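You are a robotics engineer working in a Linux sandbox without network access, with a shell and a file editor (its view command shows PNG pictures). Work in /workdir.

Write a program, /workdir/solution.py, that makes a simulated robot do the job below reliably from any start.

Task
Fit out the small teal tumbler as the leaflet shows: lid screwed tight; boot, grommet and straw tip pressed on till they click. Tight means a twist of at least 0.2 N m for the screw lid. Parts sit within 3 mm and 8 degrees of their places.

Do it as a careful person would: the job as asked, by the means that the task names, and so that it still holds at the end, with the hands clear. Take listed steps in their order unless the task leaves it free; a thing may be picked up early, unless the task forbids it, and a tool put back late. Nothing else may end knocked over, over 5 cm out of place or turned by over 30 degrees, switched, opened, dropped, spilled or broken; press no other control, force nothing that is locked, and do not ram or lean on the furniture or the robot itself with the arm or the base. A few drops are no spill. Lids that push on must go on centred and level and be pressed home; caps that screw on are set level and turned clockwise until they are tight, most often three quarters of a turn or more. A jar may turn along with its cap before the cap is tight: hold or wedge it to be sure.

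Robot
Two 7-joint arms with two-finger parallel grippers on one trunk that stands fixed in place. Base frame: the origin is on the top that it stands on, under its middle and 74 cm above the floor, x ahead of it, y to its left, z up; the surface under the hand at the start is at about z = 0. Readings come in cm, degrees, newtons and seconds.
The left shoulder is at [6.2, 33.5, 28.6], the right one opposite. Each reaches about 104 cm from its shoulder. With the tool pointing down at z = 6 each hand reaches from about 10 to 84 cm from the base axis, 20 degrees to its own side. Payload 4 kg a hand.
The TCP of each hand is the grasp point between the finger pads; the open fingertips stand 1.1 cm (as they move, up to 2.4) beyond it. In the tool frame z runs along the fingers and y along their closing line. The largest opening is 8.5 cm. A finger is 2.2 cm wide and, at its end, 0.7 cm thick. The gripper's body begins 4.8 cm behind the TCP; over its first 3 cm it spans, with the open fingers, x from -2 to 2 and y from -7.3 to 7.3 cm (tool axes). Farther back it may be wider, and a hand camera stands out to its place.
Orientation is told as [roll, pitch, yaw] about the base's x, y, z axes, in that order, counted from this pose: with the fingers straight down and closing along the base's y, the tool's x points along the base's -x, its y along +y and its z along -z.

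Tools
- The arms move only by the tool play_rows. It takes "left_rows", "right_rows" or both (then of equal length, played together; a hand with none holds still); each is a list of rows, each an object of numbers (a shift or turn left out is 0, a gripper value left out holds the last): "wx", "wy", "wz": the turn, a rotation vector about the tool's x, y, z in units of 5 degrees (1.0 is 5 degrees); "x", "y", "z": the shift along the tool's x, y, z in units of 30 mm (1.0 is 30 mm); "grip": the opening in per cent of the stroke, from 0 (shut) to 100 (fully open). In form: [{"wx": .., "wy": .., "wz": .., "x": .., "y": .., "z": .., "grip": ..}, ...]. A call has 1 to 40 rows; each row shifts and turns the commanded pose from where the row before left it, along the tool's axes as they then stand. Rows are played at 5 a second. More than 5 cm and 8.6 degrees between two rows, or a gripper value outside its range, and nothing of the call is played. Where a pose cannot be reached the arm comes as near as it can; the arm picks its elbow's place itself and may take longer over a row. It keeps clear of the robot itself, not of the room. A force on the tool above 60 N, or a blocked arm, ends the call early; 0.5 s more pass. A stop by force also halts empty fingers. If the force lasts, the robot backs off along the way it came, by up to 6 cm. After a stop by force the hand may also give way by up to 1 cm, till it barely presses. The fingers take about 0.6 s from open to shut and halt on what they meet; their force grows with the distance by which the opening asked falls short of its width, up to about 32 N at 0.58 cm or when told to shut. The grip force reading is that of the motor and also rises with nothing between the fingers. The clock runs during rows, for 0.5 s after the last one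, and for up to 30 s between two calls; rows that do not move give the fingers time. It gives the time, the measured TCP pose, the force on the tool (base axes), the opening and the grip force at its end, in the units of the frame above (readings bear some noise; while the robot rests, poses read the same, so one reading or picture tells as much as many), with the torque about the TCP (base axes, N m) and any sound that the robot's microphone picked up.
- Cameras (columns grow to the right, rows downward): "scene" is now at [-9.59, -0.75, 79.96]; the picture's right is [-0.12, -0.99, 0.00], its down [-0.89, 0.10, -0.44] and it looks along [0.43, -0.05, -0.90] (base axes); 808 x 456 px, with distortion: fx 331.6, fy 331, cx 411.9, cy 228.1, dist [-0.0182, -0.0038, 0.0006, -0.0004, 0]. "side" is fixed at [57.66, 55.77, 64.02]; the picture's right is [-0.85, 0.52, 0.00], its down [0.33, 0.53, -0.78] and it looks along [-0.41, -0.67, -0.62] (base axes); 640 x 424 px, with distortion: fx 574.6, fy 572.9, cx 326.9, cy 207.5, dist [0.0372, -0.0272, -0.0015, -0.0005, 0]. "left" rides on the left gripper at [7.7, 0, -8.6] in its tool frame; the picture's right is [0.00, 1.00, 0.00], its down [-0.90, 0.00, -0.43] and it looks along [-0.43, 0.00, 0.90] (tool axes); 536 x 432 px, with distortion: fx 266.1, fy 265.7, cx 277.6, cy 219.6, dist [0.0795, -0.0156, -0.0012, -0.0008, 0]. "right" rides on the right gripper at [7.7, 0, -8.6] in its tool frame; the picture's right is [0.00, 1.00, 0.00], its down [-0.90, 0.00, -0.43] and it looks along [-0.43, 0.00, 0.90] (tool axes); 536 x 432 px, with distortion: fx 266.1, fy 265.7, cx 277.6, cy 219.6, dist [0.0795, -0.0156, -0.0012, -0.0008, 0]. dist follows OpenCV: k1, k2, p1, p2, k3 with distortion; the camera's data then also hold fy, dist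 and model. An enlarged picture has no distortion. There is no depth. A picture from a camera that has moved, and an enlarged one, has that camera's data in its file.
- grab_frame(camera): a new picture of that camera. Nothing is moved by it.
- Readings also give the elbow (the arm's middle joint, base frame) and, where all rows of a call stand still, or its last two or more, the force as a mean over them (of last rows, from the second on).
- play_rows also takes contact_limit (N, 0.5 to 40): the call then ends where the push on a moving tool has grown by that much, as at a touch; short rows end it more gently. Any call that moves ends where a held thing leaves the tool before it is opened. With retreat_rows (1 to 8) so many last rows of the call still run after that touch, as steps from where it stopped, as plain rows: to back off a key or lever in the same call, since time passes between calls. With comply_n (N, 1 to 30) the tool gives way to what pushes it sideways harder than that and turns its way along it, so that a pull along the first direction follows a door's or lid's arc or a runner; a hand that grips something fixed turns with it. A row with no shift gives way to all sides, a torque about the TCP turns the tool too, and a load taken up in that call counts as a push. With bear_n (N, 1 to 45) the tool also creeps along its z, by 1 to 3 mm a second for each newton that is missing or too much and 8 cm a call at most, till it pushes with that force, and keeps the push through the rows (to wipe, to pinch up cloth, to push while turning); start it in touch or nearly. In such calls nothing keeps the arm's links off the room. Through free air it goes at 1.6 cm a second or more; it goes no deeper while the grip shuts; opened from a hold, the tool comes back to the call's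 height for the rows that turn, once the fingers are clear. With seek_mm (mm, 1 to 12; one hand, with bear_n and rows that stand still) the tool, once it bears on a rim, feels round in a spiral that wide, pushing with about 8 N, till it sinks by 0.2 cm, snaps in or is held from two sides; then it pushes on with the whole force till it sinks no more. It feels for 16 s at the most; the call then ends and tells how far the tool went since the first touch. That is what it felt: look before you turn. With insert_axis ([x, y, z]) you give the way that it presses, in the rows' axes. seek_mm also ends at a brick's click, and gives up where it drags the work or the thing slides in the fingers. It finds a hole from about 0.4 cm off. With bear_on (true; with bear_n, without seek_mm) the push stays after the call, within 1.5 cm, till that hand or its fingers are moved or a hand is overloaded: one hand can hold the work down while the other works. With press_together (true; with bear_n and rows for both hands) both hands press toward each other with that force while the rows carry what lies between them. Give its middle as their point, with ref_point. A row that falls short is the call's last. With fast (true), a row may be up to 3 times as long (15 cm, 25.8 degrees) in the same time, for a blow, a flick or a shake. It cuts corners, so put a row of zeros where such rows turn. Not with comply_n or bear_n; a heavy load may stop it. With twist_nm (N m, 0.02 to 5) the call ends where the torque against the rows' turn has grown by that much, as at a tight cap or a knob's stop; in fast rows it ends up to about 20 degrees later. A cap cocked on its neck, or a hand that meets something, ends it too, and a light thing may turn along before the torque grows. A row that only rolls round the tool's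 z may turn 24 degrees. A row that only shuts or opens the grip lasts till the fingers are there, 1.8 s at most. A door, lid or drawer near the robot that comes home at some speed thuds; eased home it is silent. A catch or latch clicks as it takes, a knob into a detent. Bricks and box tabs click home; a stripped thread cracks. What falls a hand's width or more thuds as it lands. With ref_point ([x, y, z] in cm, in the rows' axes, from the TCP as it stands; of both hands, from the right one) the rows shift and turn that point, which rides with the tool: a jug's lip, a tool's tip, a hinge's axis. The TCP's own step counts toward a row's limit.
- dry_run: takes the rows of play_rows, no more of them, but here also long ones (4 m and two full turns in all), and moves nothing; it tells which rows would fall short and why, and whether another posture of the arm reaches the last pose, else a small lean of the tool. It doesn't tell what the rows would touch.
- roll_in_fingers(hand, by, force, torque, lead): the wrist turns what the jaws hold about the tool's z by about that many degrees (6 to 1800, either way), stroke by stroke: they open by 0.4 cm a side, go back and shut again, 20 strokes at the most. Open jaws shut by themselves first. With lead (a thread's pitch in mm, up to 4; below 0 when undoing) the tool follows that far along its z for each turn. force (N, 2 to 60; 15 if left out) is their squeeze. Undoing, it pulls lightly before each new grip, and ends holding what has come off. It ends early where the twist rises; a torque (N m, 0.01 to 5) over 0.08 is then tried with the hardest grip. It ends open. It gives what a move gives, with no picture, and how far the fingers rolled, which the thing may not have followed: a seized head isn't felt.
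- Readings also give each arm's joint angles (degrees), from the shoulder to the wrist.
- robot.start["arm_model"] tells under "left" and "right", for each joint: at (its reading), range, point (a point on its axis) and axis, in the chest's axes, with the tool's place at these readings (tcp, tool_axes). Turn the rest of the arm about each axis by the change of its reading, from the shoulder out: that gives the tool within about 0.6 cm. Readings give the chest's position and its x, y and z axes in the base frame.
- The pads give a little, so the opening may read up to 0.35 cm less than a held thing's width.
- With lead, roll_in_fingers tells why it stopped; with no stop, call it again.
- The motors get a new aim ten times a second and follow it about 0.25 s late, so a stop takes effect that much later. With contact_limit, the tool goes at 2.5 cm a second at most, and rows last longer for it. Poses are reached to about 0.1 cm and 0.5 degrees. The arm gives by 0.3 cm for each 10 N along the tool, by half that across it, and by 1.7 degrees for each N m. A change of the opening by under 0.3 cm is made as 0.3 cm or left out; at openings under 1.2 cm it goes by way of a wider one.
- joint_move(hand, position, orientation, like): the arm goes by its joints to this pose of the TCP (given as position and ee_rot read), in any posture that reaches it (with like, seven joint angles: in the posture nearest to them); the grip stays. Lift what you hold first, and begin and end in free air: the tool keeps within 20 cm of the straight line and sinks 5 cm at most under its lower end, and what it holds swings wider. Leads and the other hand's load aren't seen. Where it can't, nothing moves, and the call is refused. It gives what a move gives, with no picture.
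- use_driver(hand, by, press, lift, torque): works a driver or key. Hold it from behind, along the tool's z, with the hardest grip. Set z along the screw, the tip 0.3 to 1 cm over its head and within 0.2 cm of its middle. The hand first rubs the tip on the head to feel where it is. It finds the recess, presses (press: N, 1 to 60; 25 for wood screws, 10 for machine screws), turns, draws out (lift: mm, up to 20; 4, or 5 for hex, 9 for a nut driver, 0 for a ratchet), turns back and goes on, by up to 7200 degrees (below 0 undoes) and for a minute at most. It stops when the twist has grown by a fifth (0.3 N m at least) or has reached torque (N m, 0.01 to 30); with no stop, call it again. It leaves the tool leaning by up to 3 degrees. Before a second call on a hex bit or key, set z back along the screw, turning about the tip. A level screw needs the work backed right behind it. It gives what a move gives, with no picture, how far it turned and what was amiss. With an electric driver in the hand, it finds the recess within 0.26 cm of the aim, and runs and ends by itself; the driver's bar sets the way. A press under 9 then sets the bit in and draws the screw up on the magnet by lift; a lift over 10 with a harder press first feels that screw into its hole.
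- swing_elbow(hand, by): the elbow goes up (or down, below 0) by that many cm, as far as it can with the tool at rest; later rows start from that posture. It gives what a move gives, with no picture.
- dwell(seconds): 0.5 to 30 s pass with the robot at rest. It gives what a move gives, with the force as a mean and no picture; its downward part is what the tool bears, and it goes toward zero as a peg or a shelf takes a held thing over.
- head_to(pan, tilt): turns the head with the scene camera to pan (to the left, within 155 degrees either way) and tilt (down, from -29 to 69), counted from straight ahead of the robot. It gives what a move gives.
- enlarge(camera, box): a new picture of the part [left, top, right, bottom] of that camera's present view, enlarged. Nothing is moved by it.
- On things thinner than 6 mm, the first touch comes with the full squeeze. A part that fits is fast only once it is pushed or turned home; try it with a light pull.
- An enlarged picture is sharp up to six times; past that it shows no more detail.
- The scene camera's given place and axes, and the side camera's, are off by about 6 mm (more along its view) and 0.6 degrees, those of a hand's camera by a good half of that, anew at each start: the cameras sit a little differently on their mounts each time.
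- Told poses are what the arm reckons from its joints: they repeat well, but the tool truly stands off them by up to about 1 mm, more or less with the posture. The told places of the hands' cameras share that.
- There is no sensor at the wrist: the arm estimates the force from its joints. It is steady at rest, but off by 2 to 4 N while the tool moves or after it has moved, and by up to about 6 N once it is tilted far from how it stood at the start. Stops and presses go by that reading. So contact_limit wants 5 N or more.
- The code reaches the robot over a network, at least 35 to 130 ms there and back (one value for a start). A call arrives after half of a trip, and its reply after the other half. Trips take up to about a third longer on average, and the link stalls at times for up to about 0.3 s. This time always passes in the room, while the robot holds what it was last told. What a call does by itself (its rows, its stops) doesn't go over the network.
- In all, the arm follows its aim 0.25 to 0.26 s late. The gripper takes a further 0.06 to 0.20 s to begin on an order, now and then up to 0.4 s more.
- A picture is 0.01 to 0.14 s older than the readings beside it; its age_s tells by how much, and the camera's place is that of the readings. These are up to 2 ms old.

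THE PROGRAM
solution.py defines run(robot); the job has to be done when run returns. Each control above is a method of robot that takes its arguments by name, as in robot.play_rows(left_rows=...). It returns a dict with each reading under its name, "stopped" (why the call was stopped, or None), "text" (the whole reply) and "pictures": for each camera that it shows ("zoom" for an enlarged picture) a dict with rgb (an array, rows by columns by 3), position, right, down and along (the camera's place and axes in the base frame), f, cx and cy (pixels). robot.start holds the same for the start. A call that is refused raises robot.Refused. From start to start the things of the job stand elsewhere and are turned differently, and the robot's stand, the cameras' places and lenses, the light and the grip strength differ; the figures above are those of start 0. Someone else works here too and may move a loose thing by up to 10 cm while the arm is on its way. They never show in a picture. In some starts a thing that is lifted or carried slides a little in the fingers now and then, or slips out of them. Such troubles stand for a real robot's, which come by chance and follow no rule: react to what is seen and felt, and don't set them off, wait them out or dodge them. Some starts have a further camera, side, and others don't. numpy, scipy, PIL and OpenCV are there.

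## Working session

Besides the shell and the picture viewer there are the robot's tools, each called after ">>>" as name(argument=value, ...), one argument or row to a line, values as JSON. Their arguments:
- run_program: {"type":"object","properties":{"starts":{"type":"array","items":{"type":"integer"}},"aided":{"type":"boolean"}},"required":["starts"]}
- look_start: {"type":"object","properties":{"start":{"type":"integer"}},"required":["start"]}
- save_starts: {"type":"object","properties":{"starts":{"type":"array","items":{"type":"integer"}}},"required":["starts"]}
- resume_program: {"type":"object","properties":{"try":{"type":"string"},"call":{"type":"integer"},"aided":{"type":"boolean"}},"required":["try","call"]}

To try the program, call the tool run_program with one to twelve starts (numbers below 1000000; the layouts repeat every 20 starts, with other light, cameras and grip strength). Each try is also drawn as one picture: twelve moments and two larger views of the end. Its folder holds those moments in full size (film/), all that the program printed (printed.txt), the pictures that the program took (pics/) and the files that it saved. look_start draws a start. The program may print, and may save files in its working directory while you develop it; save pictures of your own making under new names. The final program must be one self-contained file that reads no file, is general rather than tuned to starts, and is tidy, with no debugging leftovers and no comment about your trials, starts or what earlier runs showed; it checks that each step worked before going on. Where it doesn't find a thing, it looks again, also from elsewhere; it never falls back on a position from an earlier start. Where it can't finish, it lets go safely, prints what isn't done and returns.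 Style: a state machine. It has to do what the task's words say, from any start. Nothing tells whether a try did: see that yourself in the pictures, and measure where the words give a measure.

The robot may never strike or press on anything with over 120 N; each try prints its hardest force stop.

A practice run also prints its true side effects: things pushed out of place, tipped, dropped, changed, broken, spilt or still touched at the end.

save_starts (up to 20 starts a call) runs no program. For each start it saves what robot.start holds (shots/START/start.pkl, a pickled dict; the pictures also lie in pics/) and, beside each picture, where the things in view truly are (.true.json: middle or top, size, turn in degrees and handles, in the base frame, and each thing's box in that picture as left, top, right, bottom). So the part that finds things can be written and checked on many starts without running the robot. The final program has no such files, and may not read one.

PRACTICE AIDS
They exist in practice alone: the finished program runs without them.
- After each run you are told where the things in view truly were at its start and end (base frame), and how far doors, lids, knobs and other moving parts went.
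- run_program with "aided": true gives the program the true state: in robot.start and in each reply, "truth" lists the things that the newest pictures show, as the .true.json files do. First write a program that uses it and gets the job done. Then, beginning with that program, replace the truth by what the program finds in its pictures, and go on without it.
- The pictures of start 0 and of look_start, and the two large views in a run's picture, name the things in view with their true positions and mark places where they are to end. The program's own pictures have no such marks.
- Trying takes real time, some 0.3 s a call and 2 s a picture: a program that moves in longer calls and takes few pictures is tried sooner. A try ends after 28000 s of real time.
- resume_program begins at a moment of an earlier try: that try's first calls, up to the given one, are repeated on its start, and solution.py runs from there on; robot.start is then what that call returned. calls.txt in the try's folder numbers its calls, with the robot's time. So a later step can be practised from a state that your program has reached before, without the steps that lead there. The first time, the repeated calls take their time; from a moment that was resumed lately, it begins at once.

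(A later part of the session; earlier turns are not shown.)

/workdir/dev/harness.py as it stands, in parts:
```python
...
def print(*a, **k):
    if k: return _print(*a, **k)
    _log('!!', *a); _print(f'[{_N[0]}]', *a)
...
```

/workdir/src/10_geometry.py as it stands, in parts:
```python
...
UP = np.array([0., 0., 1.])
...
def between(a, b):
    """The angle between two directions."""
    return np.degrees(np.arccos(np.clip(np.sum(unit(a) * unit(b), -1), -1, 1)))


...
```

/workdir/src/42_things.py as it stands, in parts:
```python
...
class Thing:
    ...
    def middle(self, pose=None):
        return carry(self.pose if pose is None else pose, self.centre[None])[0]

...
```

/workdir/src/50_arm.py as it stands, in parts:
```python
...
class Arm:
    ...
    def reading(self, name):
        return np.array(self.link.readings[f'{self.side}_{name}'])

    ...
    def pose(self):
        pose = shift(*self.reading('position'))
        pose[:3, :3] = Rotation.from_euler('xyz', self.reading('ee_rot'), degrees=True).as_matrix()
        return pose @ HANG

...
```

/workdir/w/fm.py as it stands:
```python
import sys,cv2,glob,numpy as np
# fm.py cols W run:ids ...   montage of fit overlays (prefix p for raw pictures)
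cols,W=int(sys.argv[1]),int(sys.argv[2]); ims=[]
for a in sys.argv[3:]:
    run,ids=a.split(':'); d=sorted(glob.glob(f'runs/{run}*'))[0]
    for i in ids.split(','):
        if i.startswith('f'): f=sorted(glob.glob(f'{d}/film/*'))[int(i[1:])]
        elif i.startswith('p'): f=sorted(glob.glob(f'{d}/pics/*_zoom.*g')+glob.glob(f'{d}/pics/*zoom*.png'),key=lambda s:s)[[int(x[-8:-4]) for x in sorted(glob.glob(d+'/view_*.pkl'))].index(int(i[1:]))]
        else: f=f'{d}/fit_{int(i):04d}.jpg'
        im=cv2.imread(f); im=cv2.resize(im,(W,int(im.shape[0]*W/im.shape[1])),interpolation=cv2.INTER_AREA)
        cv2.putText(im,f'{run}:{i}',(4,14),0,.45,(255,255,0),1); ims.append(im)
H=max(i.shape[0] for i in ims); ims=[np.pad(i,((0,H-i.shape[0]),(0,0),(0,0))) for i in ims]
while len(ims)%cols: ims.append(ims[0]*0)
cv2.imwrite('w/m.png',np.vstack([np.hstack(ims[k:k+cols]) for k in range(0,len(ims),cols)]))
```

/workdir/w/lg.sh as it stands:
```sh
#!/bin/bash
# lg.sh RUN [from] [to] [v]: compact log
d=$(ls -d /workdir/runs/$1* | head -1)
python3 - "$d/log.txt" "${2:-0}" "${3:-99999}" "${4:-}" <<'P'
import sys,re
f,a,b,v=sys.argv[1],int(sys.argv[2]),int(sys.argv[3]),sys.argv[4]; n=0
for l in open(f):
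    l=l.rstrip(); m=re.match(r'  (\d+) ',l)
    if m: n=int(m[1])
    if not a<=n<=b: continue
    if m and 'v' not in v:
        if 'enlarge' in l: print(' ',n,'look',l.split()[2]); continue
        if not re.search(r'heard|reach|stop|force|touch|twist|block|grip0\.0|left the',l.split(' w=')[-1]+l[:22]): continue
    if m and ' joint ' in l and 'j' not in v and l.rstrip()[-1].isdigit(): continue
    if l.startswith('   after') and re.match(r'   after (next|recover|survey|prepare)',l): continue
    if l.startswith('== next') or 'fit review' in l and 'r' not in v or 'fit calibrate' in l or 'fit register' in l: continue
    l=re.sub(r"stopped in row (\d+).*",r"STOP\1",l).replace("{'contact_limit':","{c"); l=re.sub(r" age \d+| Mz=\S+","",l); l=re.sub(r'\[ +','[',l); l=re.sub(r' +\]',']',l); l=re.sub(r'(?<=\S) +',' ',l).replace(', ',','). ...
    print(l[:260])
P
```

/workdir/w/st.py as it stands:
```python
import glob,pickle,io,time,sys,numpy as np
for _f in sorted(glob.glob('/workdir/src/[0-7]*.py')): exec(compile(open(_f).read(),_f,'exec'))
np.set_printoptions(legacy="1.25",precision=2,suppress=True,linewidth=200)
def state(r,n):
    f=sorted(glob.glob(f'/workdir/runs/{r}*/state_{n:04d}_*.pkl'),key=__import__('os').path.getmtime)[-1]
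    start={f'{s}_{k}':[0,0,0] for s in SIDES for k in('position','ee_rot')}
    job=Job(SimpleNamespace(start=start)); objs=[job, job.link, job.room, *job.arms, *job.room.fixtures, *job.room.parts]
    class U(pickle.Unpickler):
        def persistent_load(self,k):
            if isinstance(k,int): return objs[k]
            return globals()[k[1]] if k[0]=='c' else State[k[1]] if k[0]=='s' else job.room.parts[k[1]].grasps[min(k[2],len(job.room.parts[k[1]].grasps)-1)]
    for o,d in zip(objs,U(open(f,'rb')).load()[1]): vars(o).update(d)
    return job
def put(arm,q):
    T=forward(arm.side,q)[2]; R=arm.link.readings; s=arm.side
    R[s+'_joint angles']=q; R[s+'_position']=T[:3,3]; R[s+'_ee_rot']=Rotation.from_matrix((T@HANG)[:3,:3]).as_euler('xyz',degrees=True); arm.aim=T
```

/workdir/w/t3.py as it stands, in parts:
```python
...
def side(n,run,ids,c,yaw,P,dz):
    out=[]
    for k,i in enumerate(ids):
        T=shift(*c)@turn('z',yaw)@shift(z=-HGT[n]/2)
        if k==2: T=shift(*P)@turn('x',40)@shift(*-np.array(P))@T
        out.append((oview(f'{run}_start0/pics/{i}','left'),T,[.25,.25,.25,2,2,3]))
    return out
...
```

```bash
cd /workdir; cat > w/t13.py <<'P'
exec(open('w/st.py').read())
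import re,os
for d in sorted(glob.glob('runs/02[34]*')):
    out=[]
    for f in sorted(glob.glob(d+'/state_*_line_up.pkl')):
        n=int(os.path.basename(f)[6:10])
        try: j=state(os.path.basename(d),n)
        except Exception as e: continue
        a=j.arm
        if a.part: out.append(f"{a.part.name[:3]}{a.side[0]}:{float(a.reading('grasp_force')):.0f}/{a.opening:.2f}")
    print(d[-3:],' '.join(out))
P
python3 w/t13.py; python3 w/fm.py 3 520 024_start212:139,156,188 024_start213:208,213,139
```

```text
104 boor:26/4.44 tuml:31/5.13 hanl:31/6.29 seal:31/1.07 lidl:31/5.83 grol:31/1.45 strr:31/0.81 dail:30/3.51 tipl:31/1.28
105 tuml:40/5.16 hanl:41/6.29 sear:41/1.08 lidr:41/5.97 gror:41/1.35 strr:41/0.81 dail:40/3.51 tipl:42/1.27
108 tumr:29/5.15 hanr:29/6.28 sear:28/1.07 lidr:29/5.85 grol:29/1.45 strr:29/0.80 dail:29/3.52 dail:28/3.52 dair:29/3.52 tipl:29/1.27
111 tuml:31/5.15 hanl:32/6.26 seal:32/1.12 lidl:32/5.90 gror:32/1.44 strr:32/0.79 dail:32/3.53 tipl:32/1.30
115 bool:22/4.59 tuml:25/5.68 tumr:26/5.24 hanr:26/6.27 sear:26/1.12 lidr:25/5.88 gror:26/1.48 strr:26/0.81 dail:26/3.53 tipl:26/1.29
116 tumr:29/5.15 hanr:29/6.29 sear:29/1.08 lidr:28/5.92 gror:29/1.49 strr:29/0.78 dail:28/3.53 tipl:29/1.24
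202 tuml:36/5.12 hanl:36/6.27 seal:36/1.09 lidl:36/5.88 grol:36/1.40 strr:35/0.76 strr:36/0.76 dail:36/3.53 tipr:36/1.29 tipr:36/1.29
206 tuml:32/5.15 hanl:32/6.27 sear:32/1.12 lidr:32/5.96 grol:32/1.48 strr:32/0.81 strr:32/0.81 strr:32/0.81 dail:32/3.53 tipl:32/1.23
207 tumr:37/5.11 hanr:37/6.28 sear:37/1.04 lidr:37/5.89 grol:37/1.40 strr:37/0.79 dail:36/3.53 tipl:37/1.24
209 tuml:42/5.12 hanl:43/6.29 sear:42/1.12 lidr:43/5.92 gror:43/1.36 strr:42/0.80 dail:42/3.51 tipl:43/1.27 tipl:43/1.27
210 tuml:30/5.11 hanl:30/6.29 sear:30/1.11 lidr:30/5.92 gror:30/1.44 strr:30/0.81 dail:29/3.51 tipl:30/1.29
212 tuml:35/5.11 hanl:35/6.26 sear:35/1.05 lidl:35/5.88 lidl:34/5.84 gror:35/1.40 gror:35/1.44 strr:34/0.80 dail:35/3.53 tipl:35/1.29
213 tumr:41/5.12 hanr:41/6.27 sear:41/1.09 seal:41/1.09
214 tumr:44/5.23 hanr:44/6.29 sear:44/1.13 lidr:44/5.95 gror:44/1.37 strr:44/0.79 dail:44/3.53 tipl:44/1.27
217 tuml:30/5.15 hanl:29/6.28 sear:30/1.13 lidl:29/5.85
218 tuml:37/5.13 hanl:38/6.29 seal:38/1.09 lidl:38/5.88 gror:38/1.39 strr:38/0.82 dail:38/3.54 tipl:38/1.29
```

View /workdir/w/m.png

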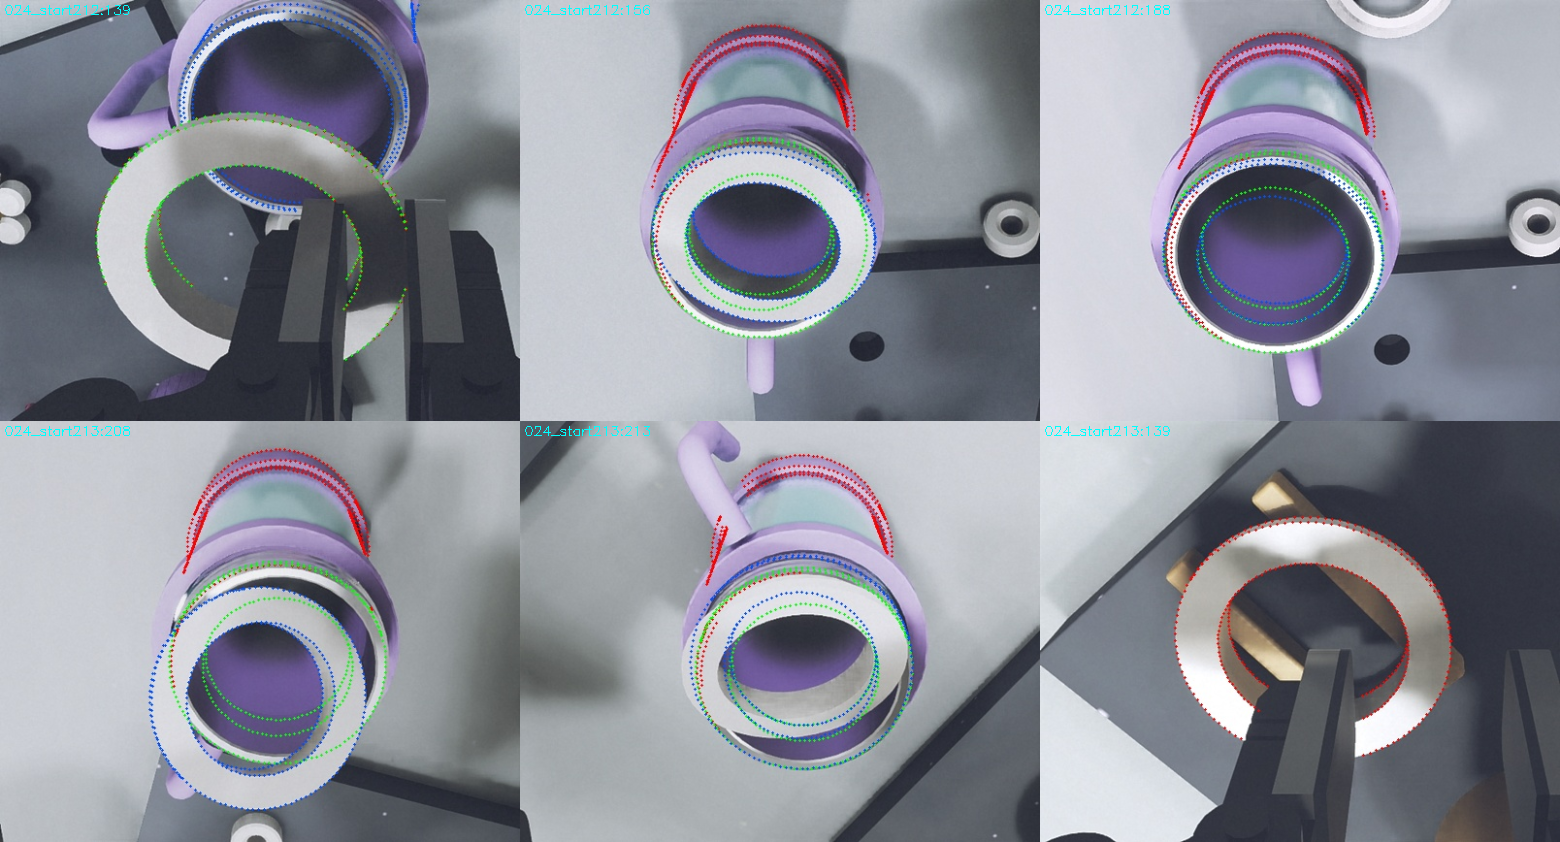

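```bash
cd /workdir; w/lg.sh 024_start217 150 295 | grep -v -E "settled|fit <gen|fit see_cup|held|== check|STOP" | cut -c1-170 | head -70;  python3 w/fm.py 2 700 024_start217:f3,f11
```

```text
   after insert cpu 0.0: seal at [29.37 -2.12 12.93] err [0.17 -0.02 0.03] tilt 0.0/0
  153 look right
   after check cpu 0.6: seal at [29.33 -2.11 12.93] err [0.13 -0.01 0.03] tilt 0.0/0
== inspect lid [153]
   MOVED drinking straw [40.0,-23.5,9.1] [38.1,-29.6,9.1] 6
   MOVED daisy topper [28.5,-20.6,3.2] [27.9,-23.9,3.2] 0
   MOVED straw grommet [27.7,-15.1,2.0] [28.0,-12.1,0.8] 0
   MOVED straw tip [29.3,-26.0,3.9] [27.6,-29.4,3.9] 0
  156 look right
     look_for 0.31 lid at [35.26 -27.57 4.21] err [1.36 1.13 1.41] tilt 30.0/0
     look_for 0.73 lid at [34.01 -28.72 2.8] err [0.11 -0.02 -0.] tilt 0.4/0
   after inspect cpu 4.5: lid at [33.99 -28.74 2.75] err [0.09 -0.04 -0.05] tilt 0.0/0
== pick lid [156]
   MOVED drinking straw [38.0,-29.3,9.1] [32.7,-34.1,9.1] 6
   MOVED daisy topper [27.9,-23.9,3.2] [24.2,-26.1,3.2] 0
   MOVED straw tip [27.6,-29.4,3.9] [22.6,-31.4,3.9] 0
  159 look right
     fit pick:lid score 0.05 shown 1.00 step [-0.1 -0.37 0.] [-0. 0. -0.]
   after pick cpu 0.4: lid at [33.99 -28.74 2.75] err [5.19 3.56 -0.05] tilt 0.0/0
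!! lid: it has moved
== recover lid [159]
== survey lid [161]
  166 look scene
  167 look scene
  168 look scene
     look_for 0.77 lid at [29.66 -33.29 1.21] err [1.16 -0.79 -1.59] tilt 3.4/0
     look_for 0.77 grommet at [27.64 -11.97 1.92] err [-0.36 0.13 1.12] tilt 0.0/0
     look_for 0.62 straw at [39.5 -40.01 0.08] err [7.1 -5.71 -9.02] tilt 75.3/5
     look_for 0.68 daisy at [24.33 -26.39 3.16] err [0.33 -0.09 -0.04] tilt 3.1/0
     look_for 0.83 tip at [23.77 -32.74 1.33] err [1.47 -1.24 -2.57] tilt 0.0/0
== inspect lid [168]
   MOVED drinking straw [32.4,-34.3,9.1] [29.1,-34.3,9.1] 5
   MOVED daisy topper [24.0,-26.3,3.2] [21.6,-25.4,3.2] 0
   MOVED straw tip [22.3,-31.5,3.9] [19.3,-30.4,3.9] 0
  172 look right
     look_for 0.34 lid at [26.19 -31.74 4.03] err [0.79 0.36 1.23] tilt 31.4/0
     look_for 0.68 lid at [25.49 -32.11 2.76] err [0.09 -0.01 -0.04] tilt 0.4/0
   after inspect cpu 4.1: lid at [25.49 -32.11 2.76] err [0.09 -0.01 -0.04] tilt 0.4/0
== pick lid [172]
   MOVED drinking straw [29.6,-33.5,9.1] [29.9,-34.7,9.1] 5
  181 look left
     fit pick:lid score 0.85 shown 1.00 step [-0.13 0.09 -0.01] [-0.01 0. -0.22]
  184 l grip0.0 t=304.0 p=[25.32,-32.05,4.37] r=[-0.6,0.0,81.3] F=[-1.2,0.4,2.2] w=5.89 T[25.3,-32.1,2.8]/0 T[29.3,-2.1,6.8]/0
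   after pick cpu 0.6: lid at [25.38 -32.01 6.77] err [0.08 0.09 0.07] tilt 0.6/0
== line_up lid [185]
  189 look left
  191 look left
   after line_up cpu 0.4: lid at [29.21 -1.92 15.46] err [-0.09 0.18 0.06] tilt 1.1/1
== insert lid [191]
   after insert cpu 0.0: lid at [29.21 -2.02 13.3] err [0.01 -0.02 -0.] tilt 0.0/0
  203 look left
   after check cpu 0.6: lid at [29.32 -1.9 13.36] err [0.12 0.1 0.06] tilt 0.4/0
== run_down lid [203]
  212 look right
     fit onto_lid:lid score 0.77 shown 1.00 step [0. -0.12 -0.02] [-0.31 0.09 0.]
  215 r grip0.0 t=356.6 p=[29.3,-1.97,14.94] r=[0.1,0.1,45.1] F=[-0.3,-1.0,3.1] w=5.97 T[29.2,-2.0,13.3]/0 T[29.2,-2.0,6.8]/0
  228 look left
     fit onto_lid:lid score 0.87 shown 1.00 step [0.18 0.24 -0.06] [-0.07 -0.37 -0.]
  231 l grip0.0 t=392.9 p=[29.49,-1.78,14.71] r=[0.1,0.2,-120.1] F=[0.0,-0.2,2.0] w=5.85 T[29.4,-1.8,13.1]/0 T[29.4,-1.8,6.8]/0
  242 look right
  250 look left
   after run_down cpu 2.7: lid at [29.5 -1.77 12.91] err [-0. 0.03 0.01] tilt 0.4/0
== tighten lid [250]
  263 look left
     fit onto_lid:lid score 0.79 shown 1.00 step [0.1 0.13 -0.04] [-0.17 0.03 0.]
  268 r grip0.0 t=473.6 p=[30.19,-2.2,7.3] r=[0.4,70.1,-39.7] F=[0.9,-1.6,1.7] w=5.73 T[29.6,-1.6,12.9]/0 T[29.6,-1.7,6.8]/0
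  269 l grip0.0 t=475.3 p=[29.59,-1.64,14.5] r=[-0.1,-0.2,-15.2] F=[-0.8,0.2,-0.1] w=5.93 T[29.6,-1.6,12.9]/0 T[29.6,-1.7,6.8]/0
  271 l n6 t=479.1 p=[29.61,-1.61,14.48] r=[0.0,-0.2,-28.4] F=[0.1,-0.6,1.8] w=5.93 T[29.6,-1.6,12.9]/0 T[29.6,-1.7,6.8]/0 {twist_nm: 0.45}
   after tighten cpu 0.8: lid at [29.59 -1.64 12.85] err [-0.01 0.06 0.05] tilt 0.0/0
  287 look right
```

View /workdir/w/m.png

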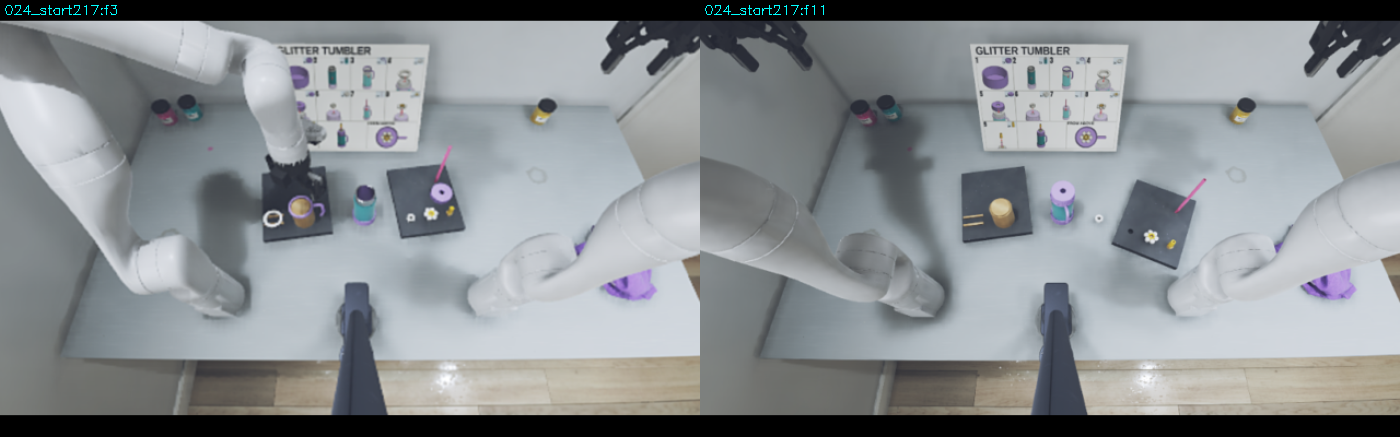

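```bash
cd /workdir; w/lg.sh 024_start217 153 182 vj | grep -E "joint|grip|MOVED|enlarge" | cut -c1-150; echo; w/lg.sh 024_start202 296 330 vj | grep -E "joint|MOVED|!!|look_for.*straw" | cut -c1-150|head -14; echo;  w/lg.sh 024_start209 152 175 vj | grep -E "joint|MOVED|!!|look_for.*lid" | cut -c1-150 | head -12; grep -c MOVED runs/024*/log.txt; cat runs/024_start217/printed.txt | tail -5; ls runs/024_start217/film
```

```text
  153 enlarge right [188,127,366,271]
   MOVED drinking straw [40.0,-23.5,9.1] [38.1,-29.6,9.1] 6
   MOVED daisy topper [28.5,-20.6,3.2] [27.9,-23.9,3.2] 0
   MOVED straw grommet [27.7,-15.1,2.0] [28.0,-12.1,0.8] 0
   MOVED straw tip [29.3,-26.0,3.9] [27.6,-29.4,3.9] 0
  154 r joint t=244.7 p=[36.05,-24.18,11.16] r=[0.0,-0.3,-149.9] F=[1.0,2.0,2.2] w=8.46 T[33.9,-28.7,2.8]/0 T[29.3,-2.1,6.8]/0
  155 r grip8.5 t=245.5 p=[36.04,-24.13,11.16] r=[0.0,-0.3,-149.8] F=[1.0,1.9,2.2] w=8.46 T[33.9,-28.7,2.8]/0 T[29.3,-2.1,6.8]/0
  156 enlarge right [101,71,422,329]
  157 r grip7.5 t=251.0 p=[36.06,-24.13,11.17] r=[0.2,0.1,-149.7] F=[1.5,0.6,1.9] w=7.49 T[33.9,-28.8,2.8]/0 T[29.3,-2.1,6.8]/0
   MOVED drinking straw [38.0,-29.3,9.1] [32.7,-34.1,9.1] 6
   MOVED daisy topper [27.9,-23.9,3.2] [24.2,-26.1,3.2] 0
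   MOVED straw tip [27.6,-29.4,3.9] [22.6,-31.4,3.9] 0
  158 r joint t=253.5 p=[34.02,-28.71,6.7] r=[0.1,0.0,-180.0] F=[1.1,0.0,1.9] w=7.49 T[28.8,-32.3,2.8]/0 T[29.3,-2.1,6.8]/0
  159 enlarge right [188,171,366,314]
  160 l grip8.5 t=254.6 p=[33.98,44.93,46.97] r=[-0.3,-0.1,179.9] F=[-0.5,-0.1,1.7] w=8.5 T[28.8,-32.3,2.8]/0 T[29.3,-2.1,6.8]/0
  161 r grip8.5 t=255.6 p=[33.95,-28.7,6.68] r=[0.1,0.0,-179.9] F=[0.2,-0.6,1.3] w=8.5 T[28.5,-32.5,2.8]/0 T[29.3,-2.1,6.8]/0
  162 r joint t=258.4 p=[41.84,-42.18,25.64] r=[4.2,2.7,173.9] F=[0.2,0.3,-0.6] w=8.5 T[28.5,-32.5,2.8]/0 T[29.3,-2.1,6.8]/0
  163 r joint t=261.2 p=[34.03,-44.99,46.99] r=[0.0,-0.1,-180.0] F=[0.2,-0.4,-0.3] w=8.5 T[28.5,-32.5,2.8]/0 T[29.3,-2.1,6.8]/0
  166 enlarge scene [140,0,683,306]
  167 enlarge scene [199,161,451,303]
  168 enlarge scene [372,161,624,303]
  169 r joint t=274.2 p=[36.93,-46.42,26.27] r=[8.5,-3.3,-174.9] F=[-0.1,-2.2,1.9] w=8.5 T[28.5,-32.5,2.8]/0 T[29.3,-2.1,6.8]/0
   MOVED drinking straw [32.4,-34.3,9.1] [29.1,-34.3,9.1] 5
   MOVED daisy topper [24.0,-26.3,3.2] [21.6,-25.4,3.2] 0
   MOVED straw tip [22.3,-31.5,3.9] [19.3,-30.4,3.9] 0
  170 r joint t=276.8 p=[29.78,-33.39,9.41] r=[0.1,-0.1,-149.8] F=[1.3,-1.7,0.8] w=8.5 T[25.4,-32.1,2.8]/0 T[29.3,-2.1,6.8]/0
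  171 r grip8.5 t=277.6 p=[29.8,-33.4,9.41] r=[0.0,-0.1,-149.9] F=[1.3,-1.8,1.1] w=8.5 T[25.4,-32.1,2.8]/0 T[29.3,-2.1,6.8]/0
  172 enlarge right [103,72,421,328]
  173 r joint t=284.2 p=[37.29,-46.06,26.51] r=[8.1,-2.1,-174.2] F=[0.2,0.6,0.1] w=8.5 T[25.4,-32.1,2.8]/0 T[29.3,-2.1,6.8]/0
  174 r joint t=286.7 p=[33.98,-44.93,47.05] r=[0.0,0.1,-179.8] F=[0.4,-1.1,0.3] w=8.5 T[25.4,-32.1,2.8]/0 T[29.3,-2.1,6.8]/0
  175 l grip7.5 t=287.7 p=[33.98,44.93,46.97] r=[-0.3,-0.1,179.9] F=[-0.5,-0.1,1.8] w=7.45 T[25.4,-32.1,2.8]/0 T[29.3,-2.1,6.8]/0
  176 l joint t=290.2 p=[40.75,35.22,50.59] r=[1.7,6.2,155.3] F=[-1.6,0.2,1.2] w=7.45 T[25.4,-32.1,2.8]/0 T[29.3,-2.1,6.8]/0
  177 l joint t=292.6 p=[43.9,21.6,52.93] r=[3.3,10.9,131.0] F=[0.4,0.9,2.7] w=7.45 T[25.4,-32.1,2.8]/0 T[29.3,-2.1,6.8]/0
  178 l joint t=294.9 p=[40.85,5.19,53.98] r=[2.4,13.4,106.6] F=[-1.4,-0.1,1.7] w=7.45 T[25.4,-32.1,2.8]/0 T[29.3,-2.1,6.8]/0
  179 l joint t=297.0 p=[41.69,-16.62,33.4] r=[5.7,8.6,97.8] F=[-0.9,0.9,0.5] w=7.45 T[25.4,-32.1,2.8]/0 T[29.3,-2.1,6.8]/0
   MOVED drinking straw [29.6,-33.5,9.1] [29.9,-34.7,9.1] 5
  180 l joint t=299.2 p=[25.39,-32.11,6.69] r=[-0.6,-0.1,81.3] F=[-0.9,1.4,1.1] w=7.45 T[25.4,-32.1,2.8]/0 T[29.3,-2.1,6.8]/0
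  181 enlarge left [189,171,367,315]

  296 l joint t=483.7 p=[46.51,20.08,36.81] r=[2.9,6.0,122.1] F=[0.7,0.5,0.1] w=8.51 T[40.0,-34.9,9.1]/5 T[27.1,-13.6,6.8]/0
  297 l joint t=486.1 p=[42.42,35.66,43.03] r=[1.9,4.5,151.3] F=[-0.6,-0.2,0.5] w=8.51 T[40.0,-34.9,9.1]/5 T[27.1,-13.6,6.8]/0
  298 l joint t=488.4 p=[33.96,45.01,47.03] r=[0.1,0.2,180.0] F=[-0.5,0.3,-0.3] w=8.51 T[40.0,-34.9,9.1]/5 T[27.1,-13.6,6.8]/0
  299 r joint t=490.7 p=[43.17,-46.48,30.96] r=[-1.8,2.3,161.4] F=[1.6,-1.3,0.4] w=8.51 T[40.0,-34.9,9.1]/5 T[27.1,-13.6,6.8]/0
  300 r joint t=493.1 p=[45.71,-38.66,11.89] r=[-0.1,0.0,149.9] F=[-0.4,-1.2,-0.9] w=8.51 T[40.0,-34.9,9.1]/5 T[27.1,-13.6,6.8]/0
     look_for 0.35 straw at [40.22 -34.88 4.16] err [0.22 0.02 -4.94] tilt 78.0/5
     look_for 0.55 straw at [35.1 -31.68 4.23] err [-4.9 3.22 -4.87] tilt 78.0/5
  304 r joint t=499.3 p=[37.38,-33.2,13.94] r=[-0.1,-8.1,147.1] F=[0.8,-1.1,-1.4] w=2.44 T[39.0,-34.1,9.1]/4 T[27.1,-13.6,6.8]/0
  305 r joint t=500.4 p=[38.18,-33.18,13.1] r=[-0.2,-6.3,147.2] F=[0.1,2.0,52.6] w=2.44 T[39.3,-34.0,9.0]/3 T[27.1,-13.6,6.8]/0
!! straw: it has moved
  309 r joint t=505.8 p=[40.73,-41.88,30.45] r=[-3.4,-0.8,162.0] F=[-0.7,0.8,0.6] w=4.23 T[39.0,-34.0,9.1]/5 T[27.1,-13.6,6.8]/0
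  310 r joint t=508.2 p=[33.94,-44.99,47.04] r=[0.2,0.1,-179.9] F=[0.6,-2.0,-3.0] w=4.23 T[39.0,-34.0,9.1]/5 T[27.1,-13.6,6.8]/0
     look_for 0.32 straw at [37.12 -34.18 2.24] err [-1.88 -0.18 -6.86] tilt 91.4/5
     look_for 0.61 straw at [45.67 -38.48 2.2] err [6.67 -4.48 -6.9] tilt 80.5/5

  153 r joint t=246.4 p=[26.9,-0.74,21.4] r=[0.2,0.1,-90.3] F=[-0.6,-1.2,0.0] w=2.52 T[26.8,-0.7,12.9]/0 T[26.7,-0.7,6.8]/0
  156 r joint t=250.9 p=[40.56,-20.43,11.22] r=[0.1,0.0,-150.1] F=[-0.2,-0.7,-1.1] w=8.53 T[40.2,-20.8,2.8]/0 T[26.7,-0.7,6.8]/0
     look_for 0.79 lid at [40.4 -20.8 2.88] err [0.2 -0. 0.08] tilt 0.1/0
  160 r joint t=256.0 p=[40.31,-20.81,6.69] r=[0.1,0.0,-150.0] F=[-0.4,1.7,0.2] w=7.43 T[33.8,-20.0,2.8]/0 T[26.7,-0.7,6.8]/0
!! lid: it has moved
  165 r joint t=262.5 p=[45.54,-32.03,21.97] r=[0.2,2.3,-163.8] F=[1.8,1.4,-1.5] w=8.53 T[33.8,-20.0,2.8]/0 T[26.7,-0.7,6.8]/0
  166 r joint t=264.6 p=[42.06,-41.79,35.47] r=[0.1,2.9,-174.1] F=[0.6,0.6,-0.9] w=8.53 T[33.8,-20.0,2.8]/0 T[26.7,-0.7,6.8]/0
  167 r joint t=266.9 p=[33.96,-44.92,47.06] r=[0.1,0.1,-179.8] F=[1.5,0.5,0.0] w=8.53 T[33.8,-20.0,2.8]/0 T[26.7,-0.7,6.8]/0
     look_for 0.79 lid at [33.96 -19.92 2.79] err [0.16 0.08 -0.01] tilt 0.0/0
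  173 r joint t=277.9 p=[38.87,-33.42,35.01] r=[0.6,0.4,163.5] F=[1.7,1.0,-0.5] w=8.53 T[33.8,-20.0,2.8]/0 T[26.7,-0.7,6.8]/0
  174 r joint t=281.0 p=[33.93,-19.97,23.17] r=[0.2,-0.1,150.3] F=[1.0,-0.3,2.3] w=8.53 T[33.8,-20.0,2.8]/0 T[26.7,-0.7,6.8]/0
  175 r joint t=282.9 p=[33.95,-19.97,14.2] r=[-0.2,-0.2,149.8] F=[-0.2,0.9,-1.1] w=8.53 T[33.8,-20.0,2.8]/0 T[26.7,-0.7,6.8]/0
runs/024_start202/log.txt:1
runs/024_start206/log.txt:1
runs/024_start207/log.txt:0
runs/024_start209/log.txt:1
runs/024_start210/log.txt:0
runs/024_start212/log.txt:0
runs/024_start213/log.txt:0
runs/024_start214/log.txt:0
runs/024_start217/log.txt:11
runs/024_start218/log.txt:0
[479] grommet: no hand can take it
[506] grommet: the fingers missed the grommet
[533] grommet: the fingers missed the grommet
[542] Not done: grommet, straw, daisy, tip
cpu 223
00_0s.png
01_53s.png
02_92s.png
03_150s.png
04_233s.png
05_365s.png
06_505s.png
07_603s.png
08_681s.png
09_804s.png
10_875s.png
11_1015s.png
```

```bash
cd /workdir; for r in 217 202 206; do echo == $r; grep -n -E "look_for.* straw|MOVED drink|review:straw" runs/024_start$r/log.txt | cut -c1-130 | head -9; done; grep -h -m1 -E "look_for.* straw" runs/02[34]*/log.txt | cut -c1-100; cat > w/t14.py <<'P'
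exec(open('w/st.py').read())
for r,n in (('024_start217',153),('024_start202',295)):
    try: j=state(r,n)
    except Exception as e: print(e); continue
    s=j.room.named['straw']; print(s.middle(),between(s.pose[:3,2],UP), [b.pose[:3,3] for b in j.room.boards])
P
python3 w/t14.py; ls runs/024_start202/ | grep state_02
```

```text
== 217
44:     look_for 0.28 straw at [ 35.21 -20.55   9.17] err [-4.79  2.95  0.07] tilt 0.0/0 age 0
59:     look_for 0.28 straw at [ 35.21 -20.55   9.17] err [-4.79  2.95  0.07] tilt 0.0/0 age 0
293:   MOVED drinking straw [40.0, -23.5, 9.1] [38.1, -29.6, 9.1] 6
311:   MOVED drinking straw [38.0, -29.3, 9.1] [32.7, -34.1, 9.1] 6
334:     look_for 0.62 straw at [ 39.5  -40.01   0.08] err [ 7.1  -5.71 -9.02] tilt 75.3/5 age 0
350:   MOVED drinking straw [32.4, -34.3, 9.1] [29.1, -34.3, 9.1] 5
357:     fit review:straw score 0.35 shown 0.61 step [-1.84  0.29  0.  ] [-0.   -0.    0.76]
372:   MOVED drinking straw [29.6, -33.5, 9.1] [29.9, -34.7, 9.1] 5
547:     look_for 0.76 straw at [ 37.21 -39.48   0.22] err [ 7.21 -4.78 -8.88] tilt 81.2/5 age 0
== 202
47:     look_for 0.30 straw at [ 37.54 -34.77   2.24] err [-1.96 -0.37 -6.86] tilt 90.0/0 age 0
64:     look_for 0.62 straw at [ 45.8  -38.77   2.08] err [ 6.3  -4.37 -7.02] tilt 78.0/0 age 0
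523:     look_for 0.35 straw at [ 40.22 -34.88   4.16] err [ 0.22  0.02 -4.94] tilt 78.0/5 age 0
524:     look_for 0.55 straw at [ 35.1  -31.68   4.23] err [-4.9   3.22 -4.87] tilt 78.0/5 age 0
548:     look_for 0.32 straw at [ 37.12 -34.18   2.24] err [-1.88 -0.18 -6.86] tilt 91.4/5 age 0
555:     look_for 0.61 straw at [ 45.67 -38.48   2.2 ] err [ 6.67 -4.48 -6.9 ] tilt 80.5/5 age 0
568:     look_for 0.20 straw at [ 43.2  -38.92   2.26] err [ 4.2  -4.92 -6.84] tilt 94.0/5 age 0
569:     look_for 0.71 straw at [ 39.02 -33.79   9.09] err [ 0.02  0.21 -0.01] tilt 4.6/5 age 0
== 206
45:     look_for 0.86 straw at [ 33.76 -29.28   8.98] err [ 0.06  0.72 -0.12] tilt 1.2/0 age 0
307:     fit review:straw score 0.81 shown 0.19 step [-0.43 -0.4   0.  ] [-0.  0.  0.]
530:     look_for 0.74 straw at [ 33.65 -30.04   8.93] err [-0.05 -0.04 -0.17] tilt 0.1/0 age 0
     look_for 0.75 straw at [ 35.09 -32.98   9.  ] err [ 0.19  0.92 -0.1 ] tilt 1.3/0 age 0
     look_for 0.86 straw at [ 32.22 -26.62   8.95] err [-0.28 -0.62 -0.15] tilt 0.1/0 age 0
     look_for 0.84 straw at [ 30.74 -25.09   8.99] err [-0.56 -0.09 -0.11] tilt 1.2/0 age 0
     look_for 0.86 straw at [ 34.47 -32.32   8.98] err [ 4.27 -0.82 -0.12] tilt 1.9/0 age 0
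     look_for 0.73 straw at [ 32.51 -23.42   9.11] err [-1.29  0.08  0.01] tilt 0.1/0 age 0
     look_for 0.83 straw at [ 33.97 -23.46   8.97] err [ 0.77 -0.16 -0.13] tilt 1.3/0 age 0
     look_for 0.30 straw at [ 37.54 -34.77   2.24] err [-1.96 -0.37 -6.86] tilt 90.0/0 age 0
     look_for 0.86 straw at [ 33.76 -29.28   8.98] err [ 0.06  0.72 -0.12] tilt 1.2/0 age 0
     look_for 0.87 straw at [ 34.39 -28.62   9.12] err [-0.31  1.08  0.02] tilt 0.2/0 age 0
     look_for 0.88 straw at [ 36.15 -26.44   9.1 ] err [ 0.25  0.46 -0.  ] tilt 2.4/0 age 0
     look_for 0.86 straw at [ 34.7  -27.82   8.89] err [-0.2  -0.32 -0.21] tilt 0.0/0 age 0
     look_for 0.86 straw at [ 29.76 -25.58   8.99] err [ 0.56 -0.48 -0.11] tilt 0.3/0 age 0
     look_for 0.80 straw at [ 28.85 -26.12   8.98] err [-1.05 -0.02 -0.12] tilt 1.3/0 age 0
     look_for 0.83 straw at [ 26.68 -16.73   8.98] err [ 0.68 -2.53 -0.12] tilt 2.8/0 age 0
     look_for 0.28 straw at [ 35.21 -20.55   9.17] err [-4.79  2.95  0.07] tilt 0.0/0 age 0
     look_for 0.85 straw at [ 34.44 -28.84   9.13] err [-1.16 -0.04  0.03] tilt 0.4/0 age 0
state_0216_tighten.pkl
state_0245_check.pkl
state_0249_inspect.pkl
state_0249_next.pkl
state_0255_pick.pkl
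state_0268_line_up.pkl
state_0274_insert.pkl
state_0291_check.pkl
state_0294_inspect.pkl
state_0294_next.pklTraceback (most recent call last):
  File "/workdir/w/t14.py", line 5, in <module>
    s=j.room.named['straw']; print(s.middle(),between(s.pose[:3,2],UP), [b.pose[:3,3] for b in j.room.boards])
                                   ~~~~~~~~^^
  File "/workdir/src/42_things.py", line 23, in middle
    return carry(self.pose if pose is None else pose, self.centre[None])[0]
           ~~~~~^^^^^^^^^^^^^^^^^^^^^^^^^^^^^^^^^^^^^^^^^^^^^^^^^^^^^^^^
  File "/workdir/src/10_geometry.py", line 49, in carry
    return points @ np.swapaxes(pose[..., :3, :3], -1, -2) + pose[..., None, :3, 3]
                                ~~~~^^^^^^^^^^^^^
TypeError: 'NoneType' object is not subscriptable
```

```bash
cd /workdir; w/lg.sh 024_start206 318 412 | grep -E "held|STOP|!!|see_cup|after (ins|check)" | cut -c1-150 | head -44; echo; w/lg.sh 024_start202 478 485 | tail -8 | cut -c1-150;  w/lg.sh 024_start209 402 407 | tail -7| cut -c1-150; python3 w/fm.py 3 520 024_start206:323,325,364 024_start202:484 024_start209:406 2>&1 | tail -1; ls runs/024_start206 | grep fit_03
```

```text
     fit see_cup score 0.88 shown 0.80 step [-0.02 0.01 0.] [-0.02 -0. 0.]
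     held straw at [21.77 -7.63 24.79] err [0.07 0.07 -0.01] tilt 1.9/0 | top grommet at [21.66 -7.69 13.96] err [0.06 0.01 -0.04] tilt 0.0/0
  323 r n9 t=515.6 p=[21.72,-7.58,32.54] r=[0.2,-2.0,-149.9] F=[-0.4,0.3,1.7] w=0.81 T[21.5,-7.7,23.6]/2 T[21.6,-7.7,6.8]/0 {c 6.0} STOP5
  324 r n6 t=516.7 p=[21.73,-7.53,32.54] r=[0.2,-2.0,-149.9] F=[1.1,0.5,2.2] w=0.81 T[21.5,-7.7,23.6]/2 T[21.6,-7.7,6.8]/0 {c 6.0} STOP3
  328 r n9 t=521.4 p=[22.04,-7.51,32.52] r=[-0.1,-2.4,-150.4] F=[-0.3,0.1,1.4] w=0.81 T[21.7,-7.7,23.6]/3 T[21.6,-7.7,6.8]/0 {c 6.0} STOP6
  329 r n6 t=522.4 p=[22.04,-7.5,32.52] r=[0.0,-2.5,-150.4] F=[-0.3,0.8,2.3] w=0.81 T[21.7,-7.7,23.6]/3 T[21.6,-7.7,6.8]/0 {c 6.0} STOP2
  333 r n9 t=526.9 p=[21.64,-7.59,32.54] r=[0.6,-2.1,-149.8] F=[-0.2,0.0,1.1] w=0.81 T[21.4,-7.8,23.6]/3 T[21.6,-7.7,6.8]/0 {c 6.0} STOP5
  334 r n6 t=528.0 p=[21.65,-7.55,32.54] r=[0.6,-2.1,-149.8] F=[0.2,0.1,2.0] w=0.81 T[21.4,-7.8,23.6]/3 T[21.6,-7.7,6.8]/0 {c 6.0} STOP3
  338 r n9 t=532.6 p=[21.95,-7.76,32.53] r=[-0.2,-2.1,-150.2] F=[0.3,-0.1,1.1] w=0.81 T[21.6,-8.0,23.6]/3 T[21.6,-7.7,6.8]/0 {c 6.0} STOP6
  339 r n6 t=533.7 p=[21.96,-7.74,32.53] r=[-0.2,-2.1,-150.2] F=[0.9,1.2,1.4] w=0.81 T[21.6,-7.9,23.6]/3 T[21.6,-7.7,6.8]/0 {c 6.0} STOP2
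  343 r n9 t=538.2 p=[21.65,-7.36,32.54] r=[0.5,-1.9,-149.7] F=[0.3,0.3,1.3] w=0.81 T[21.4,-7.6,23.6]/3 T[21.6,-7.7,6.8]/0 {c 6.0} STOP6
  344 r n6 t=539.3 p=[21.66,-7.39,32.54] r=[0.4,-2.0,-149.7] F=[-0.5,0.2,1.3] w=0.81 T[21.4,-7.6,23.6]/3 T[21.6,-7.7,6.8]/0 {c 6.0} STOP3
   after insert cpu 0.1: straw at [21.56 -7.51 23.59] err [0.16 0.09 -0.01] tilt 0.2/3
!! straw: it does not go in
     fit see_cup score 0.72 shown 0.75 step [-0.18 0.05 -0.] [0. -0. 0.]
     held straw at [22.04 -7.79 28.17] err [0.24 0.01 -0.03] tilt 1.0/3 | top grommet at [21.41 -7.72 13.96] err [-0.19 -0.02 -0.04] tilt 0.0/0
     fit see_cup score 0.85 shown 0.79 step [0.06 0.02 0.01] [0.01 0.01 0.]
     held straw at [21.43 -7.7 24.79] err [0.03 -0. -0.01] tilt 2.6/1 | top grommet at [21.46 -7.69 13.96] err [-0.14 0.01 -0.04] tilt 0.0/0
  363 r n9 t=568.9 p=[21.02,-7.67,32.5] r=[-0.1,-2.6,0.0] F=[0.4,0.6,1.7] w=0.81 T[21.5,-7.7,23.6]/4 T[21.6,-7.7,6.8]/0 {c 6.0} STOP5
  364 r n6 t=570.1 p=[20.89,-7.63,32.47] r=[-0.1,-2.9,0.0] F=[-0.1,1.0,2.3] w=0.81 T[21.4,-7.6,23.6]/4 T[21.6,-7.7,6.8]/0 {c 6.0} STOP3
  365 r n6 t=571.2 p=[20.94,-7.66,32.48] r=[-0.1,-2.5,0.0] F=[-0.4,0.1,1.6] w=0.81 T[21.4,-7.7,23.6]/4 T[21.6,-7.7,6.8]/0 {c 6.0} STOP3
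  369 r n9 t=575.9 p=[20.89,-7.62,32.49] r=[0.0,-2.5,0.0] F=[0.1,-0.3,1.0] w=0.81 T[21.4,-7.6,23.6]/4 T[21.6,-7.7,6.8]/0 {c 6.0} STOP6
  370 r n6 t=577.0 p=[20.88,-7.69,32.5] r=[0.1,-2.6,0.1] F=[0.2,1.0,2.1] w=0.81 T[21.4,-7.7,23.6]/4 T[21.6,-7.7,6.8]/0 {c 6.0} STOP3
  374 r n9 t=581.5 p=[21.1,-7.69,32.49] r=[0.0,-2.6,0.0] F=[0.1,-0.2,1.2] w=0.81 T[21.6,-7.7,23.6]/4 T[21.6,-7.7,6.8]/0 {c 6.0} STOP5
  375 r n6 t=582.6 p=[21.11,-7.6,32.49] r=[0.1,-2.6,0.0] F=[-1.1,0.9,0.6] w=0.81 T[21.6,-7.6,23.6]/4 T[21.6,-7.7,6.8]/0 {c 6.0} STOP3
  379 r n9 t=587.4 p=[20.95,-7.4,32.48] r=[-0.3,-2.6,0.1] F=[-0.5,0.3,2.1] w=0.81 T[21.5,-7.5,23.6]/4 T[21.6,-7.7,6.8]/0 {c 6.0} STOP6
  380 r n6 t=588.7 p=[20.95,-7.36,32.48] r=[-0.4,-2.6,0.1] F=[0.1,0.7,2.5] w=0.81 T[21.5,-7.4,23.6]/4 T[21.6,-7.7,6.8]/0 {c 6.0} STOP3
  384 r n9 t=593.2 p=[20.96,-7.82,32.5] r=[0.1,-2.7,-0.4] F=[0.9,0.7,0.0] w=0.81 T[21.5,-7.8,23.6]/4 T[21.6,-7.7,6.8]/0 {c 6.0} STOP5
  385 r n6 t=594.3 p=[20.96,-7.82,32.5] r=[0.1,-2.8,-0.4] F=[0.8,0.0,3.0] w=0.81 T[21.5,-7.8,23.6]/5 T[21.6,-7.7,6.8]/0 {c 6.0} STOP3
   after insert cpu 0.1: straw at [21.51 -7.8 23.56] err [0.01 0. -0.04] tilt 0.2/5
!! straw: it does not go in
     fit see_cup score 0.74 shown 0.58 step [-0.15 0.12 -0.] [-0. 0. 0.]
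     held straw at [21.45 -7.75 28.14] err [-0.15 -0.05 0.04] tilt 3.8/4 | top grommet at [21.44 -7.66 13.96] err [-0.16 0.04 -0.04] tilt 0.0/0
     fit see_cup score 0.86 shown 0.79 step [0.04 0.06 0.01] [0.02 -0. 0.]
     held straw at [21.27 -7.58 24.79] err [-0.03 0.02 0.09] tilt 0.9/2 | top grommet at [21.48 -7.6 13.96] err [-0.12 0.1 -0.04] tilt 0.0/0
  406 r n8 t=632.0 p=[21.39,-7.46,19.1] r=[0.0,0.0,-28.3] F=[0.9,-0.5,1.7] w=0.76 T[21.5,-7.6,10.2]/2 T[21.5,-7.6,6.8]/1 {c 6.0} STOP7
  407 r n5 t=633.2 p=[21.34,-7.45,19.1] r=[0.0,0.0,-28.3] F=[0.8,-0.2,1.7] w=0.76 T[21.4,-7.5,10.2]/2 T[21.5,-7.6,6.8]/1 {c 6.0} STOP3
   after insert cpu 0.0: straw at [21.48 -7.6 10.1] err [-0.12 0.1 0.] tilt 0.0/0
     fit see_cup score 0.80 shown 0.74 step [-0.03 0.01 0.] [0. -0. 0.]

  484 look right
     fit <genexpr> score 0.92 shown 0.92 step [-0.17 0.04 -0.] [0.2 -0.5 -0.3]
     fit <genexpr> score 0.91 shown 0.92 step [-0.13 0.04 -0.06] [0.29 -1.22 -0.25]
     fit see_cup score 0.34 shown 0.10 step [0.72 -0.28 -0.] [0. 0. 0.]
   after line_up cpu 0.2: tip at [26.7 -13.54 24.83] err [-0.1 -0.04 0.03] tilt 0.4/0
!! tip: the tumbler is not where it was
== recover tip [484]
== survey tip [485]
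     fit <genexpr> score 0.76 shown 0.93 step [0.03 -0.01 0.] [0.34 -0.14 -0.]
     fit <genexpr> score 0.77 shown 0.93 step [-0.02 -0.01 0.08] [0.37 0.27 -0.02]
     fit see_cup score 0.43 shown 0.22 step [-0.14 -0.3 0.] [-0. 0. 0.]
   after line_up cpu 0.2: tip at [27.24 -0.41 24.79] err [-0.06 -0.01 -0.01] tilt 0.3/0
!! tip: the tumbler is not where it was
== recover tip [406]
== survey tip [407]
AttributeError: 'NoneType' object has no attribute 'shape'
fit_0300.jpg
fit_0307.jpg
fit_0310.jpg
fit_0317.jpg
fit_0319.jpg
fit_0351.jpg
fit_0353.jpg
fit_0357.jpg
fit_0359.jpg
fit_0392.jpg
fit_0394.jpg
fit_0398.jpg
```

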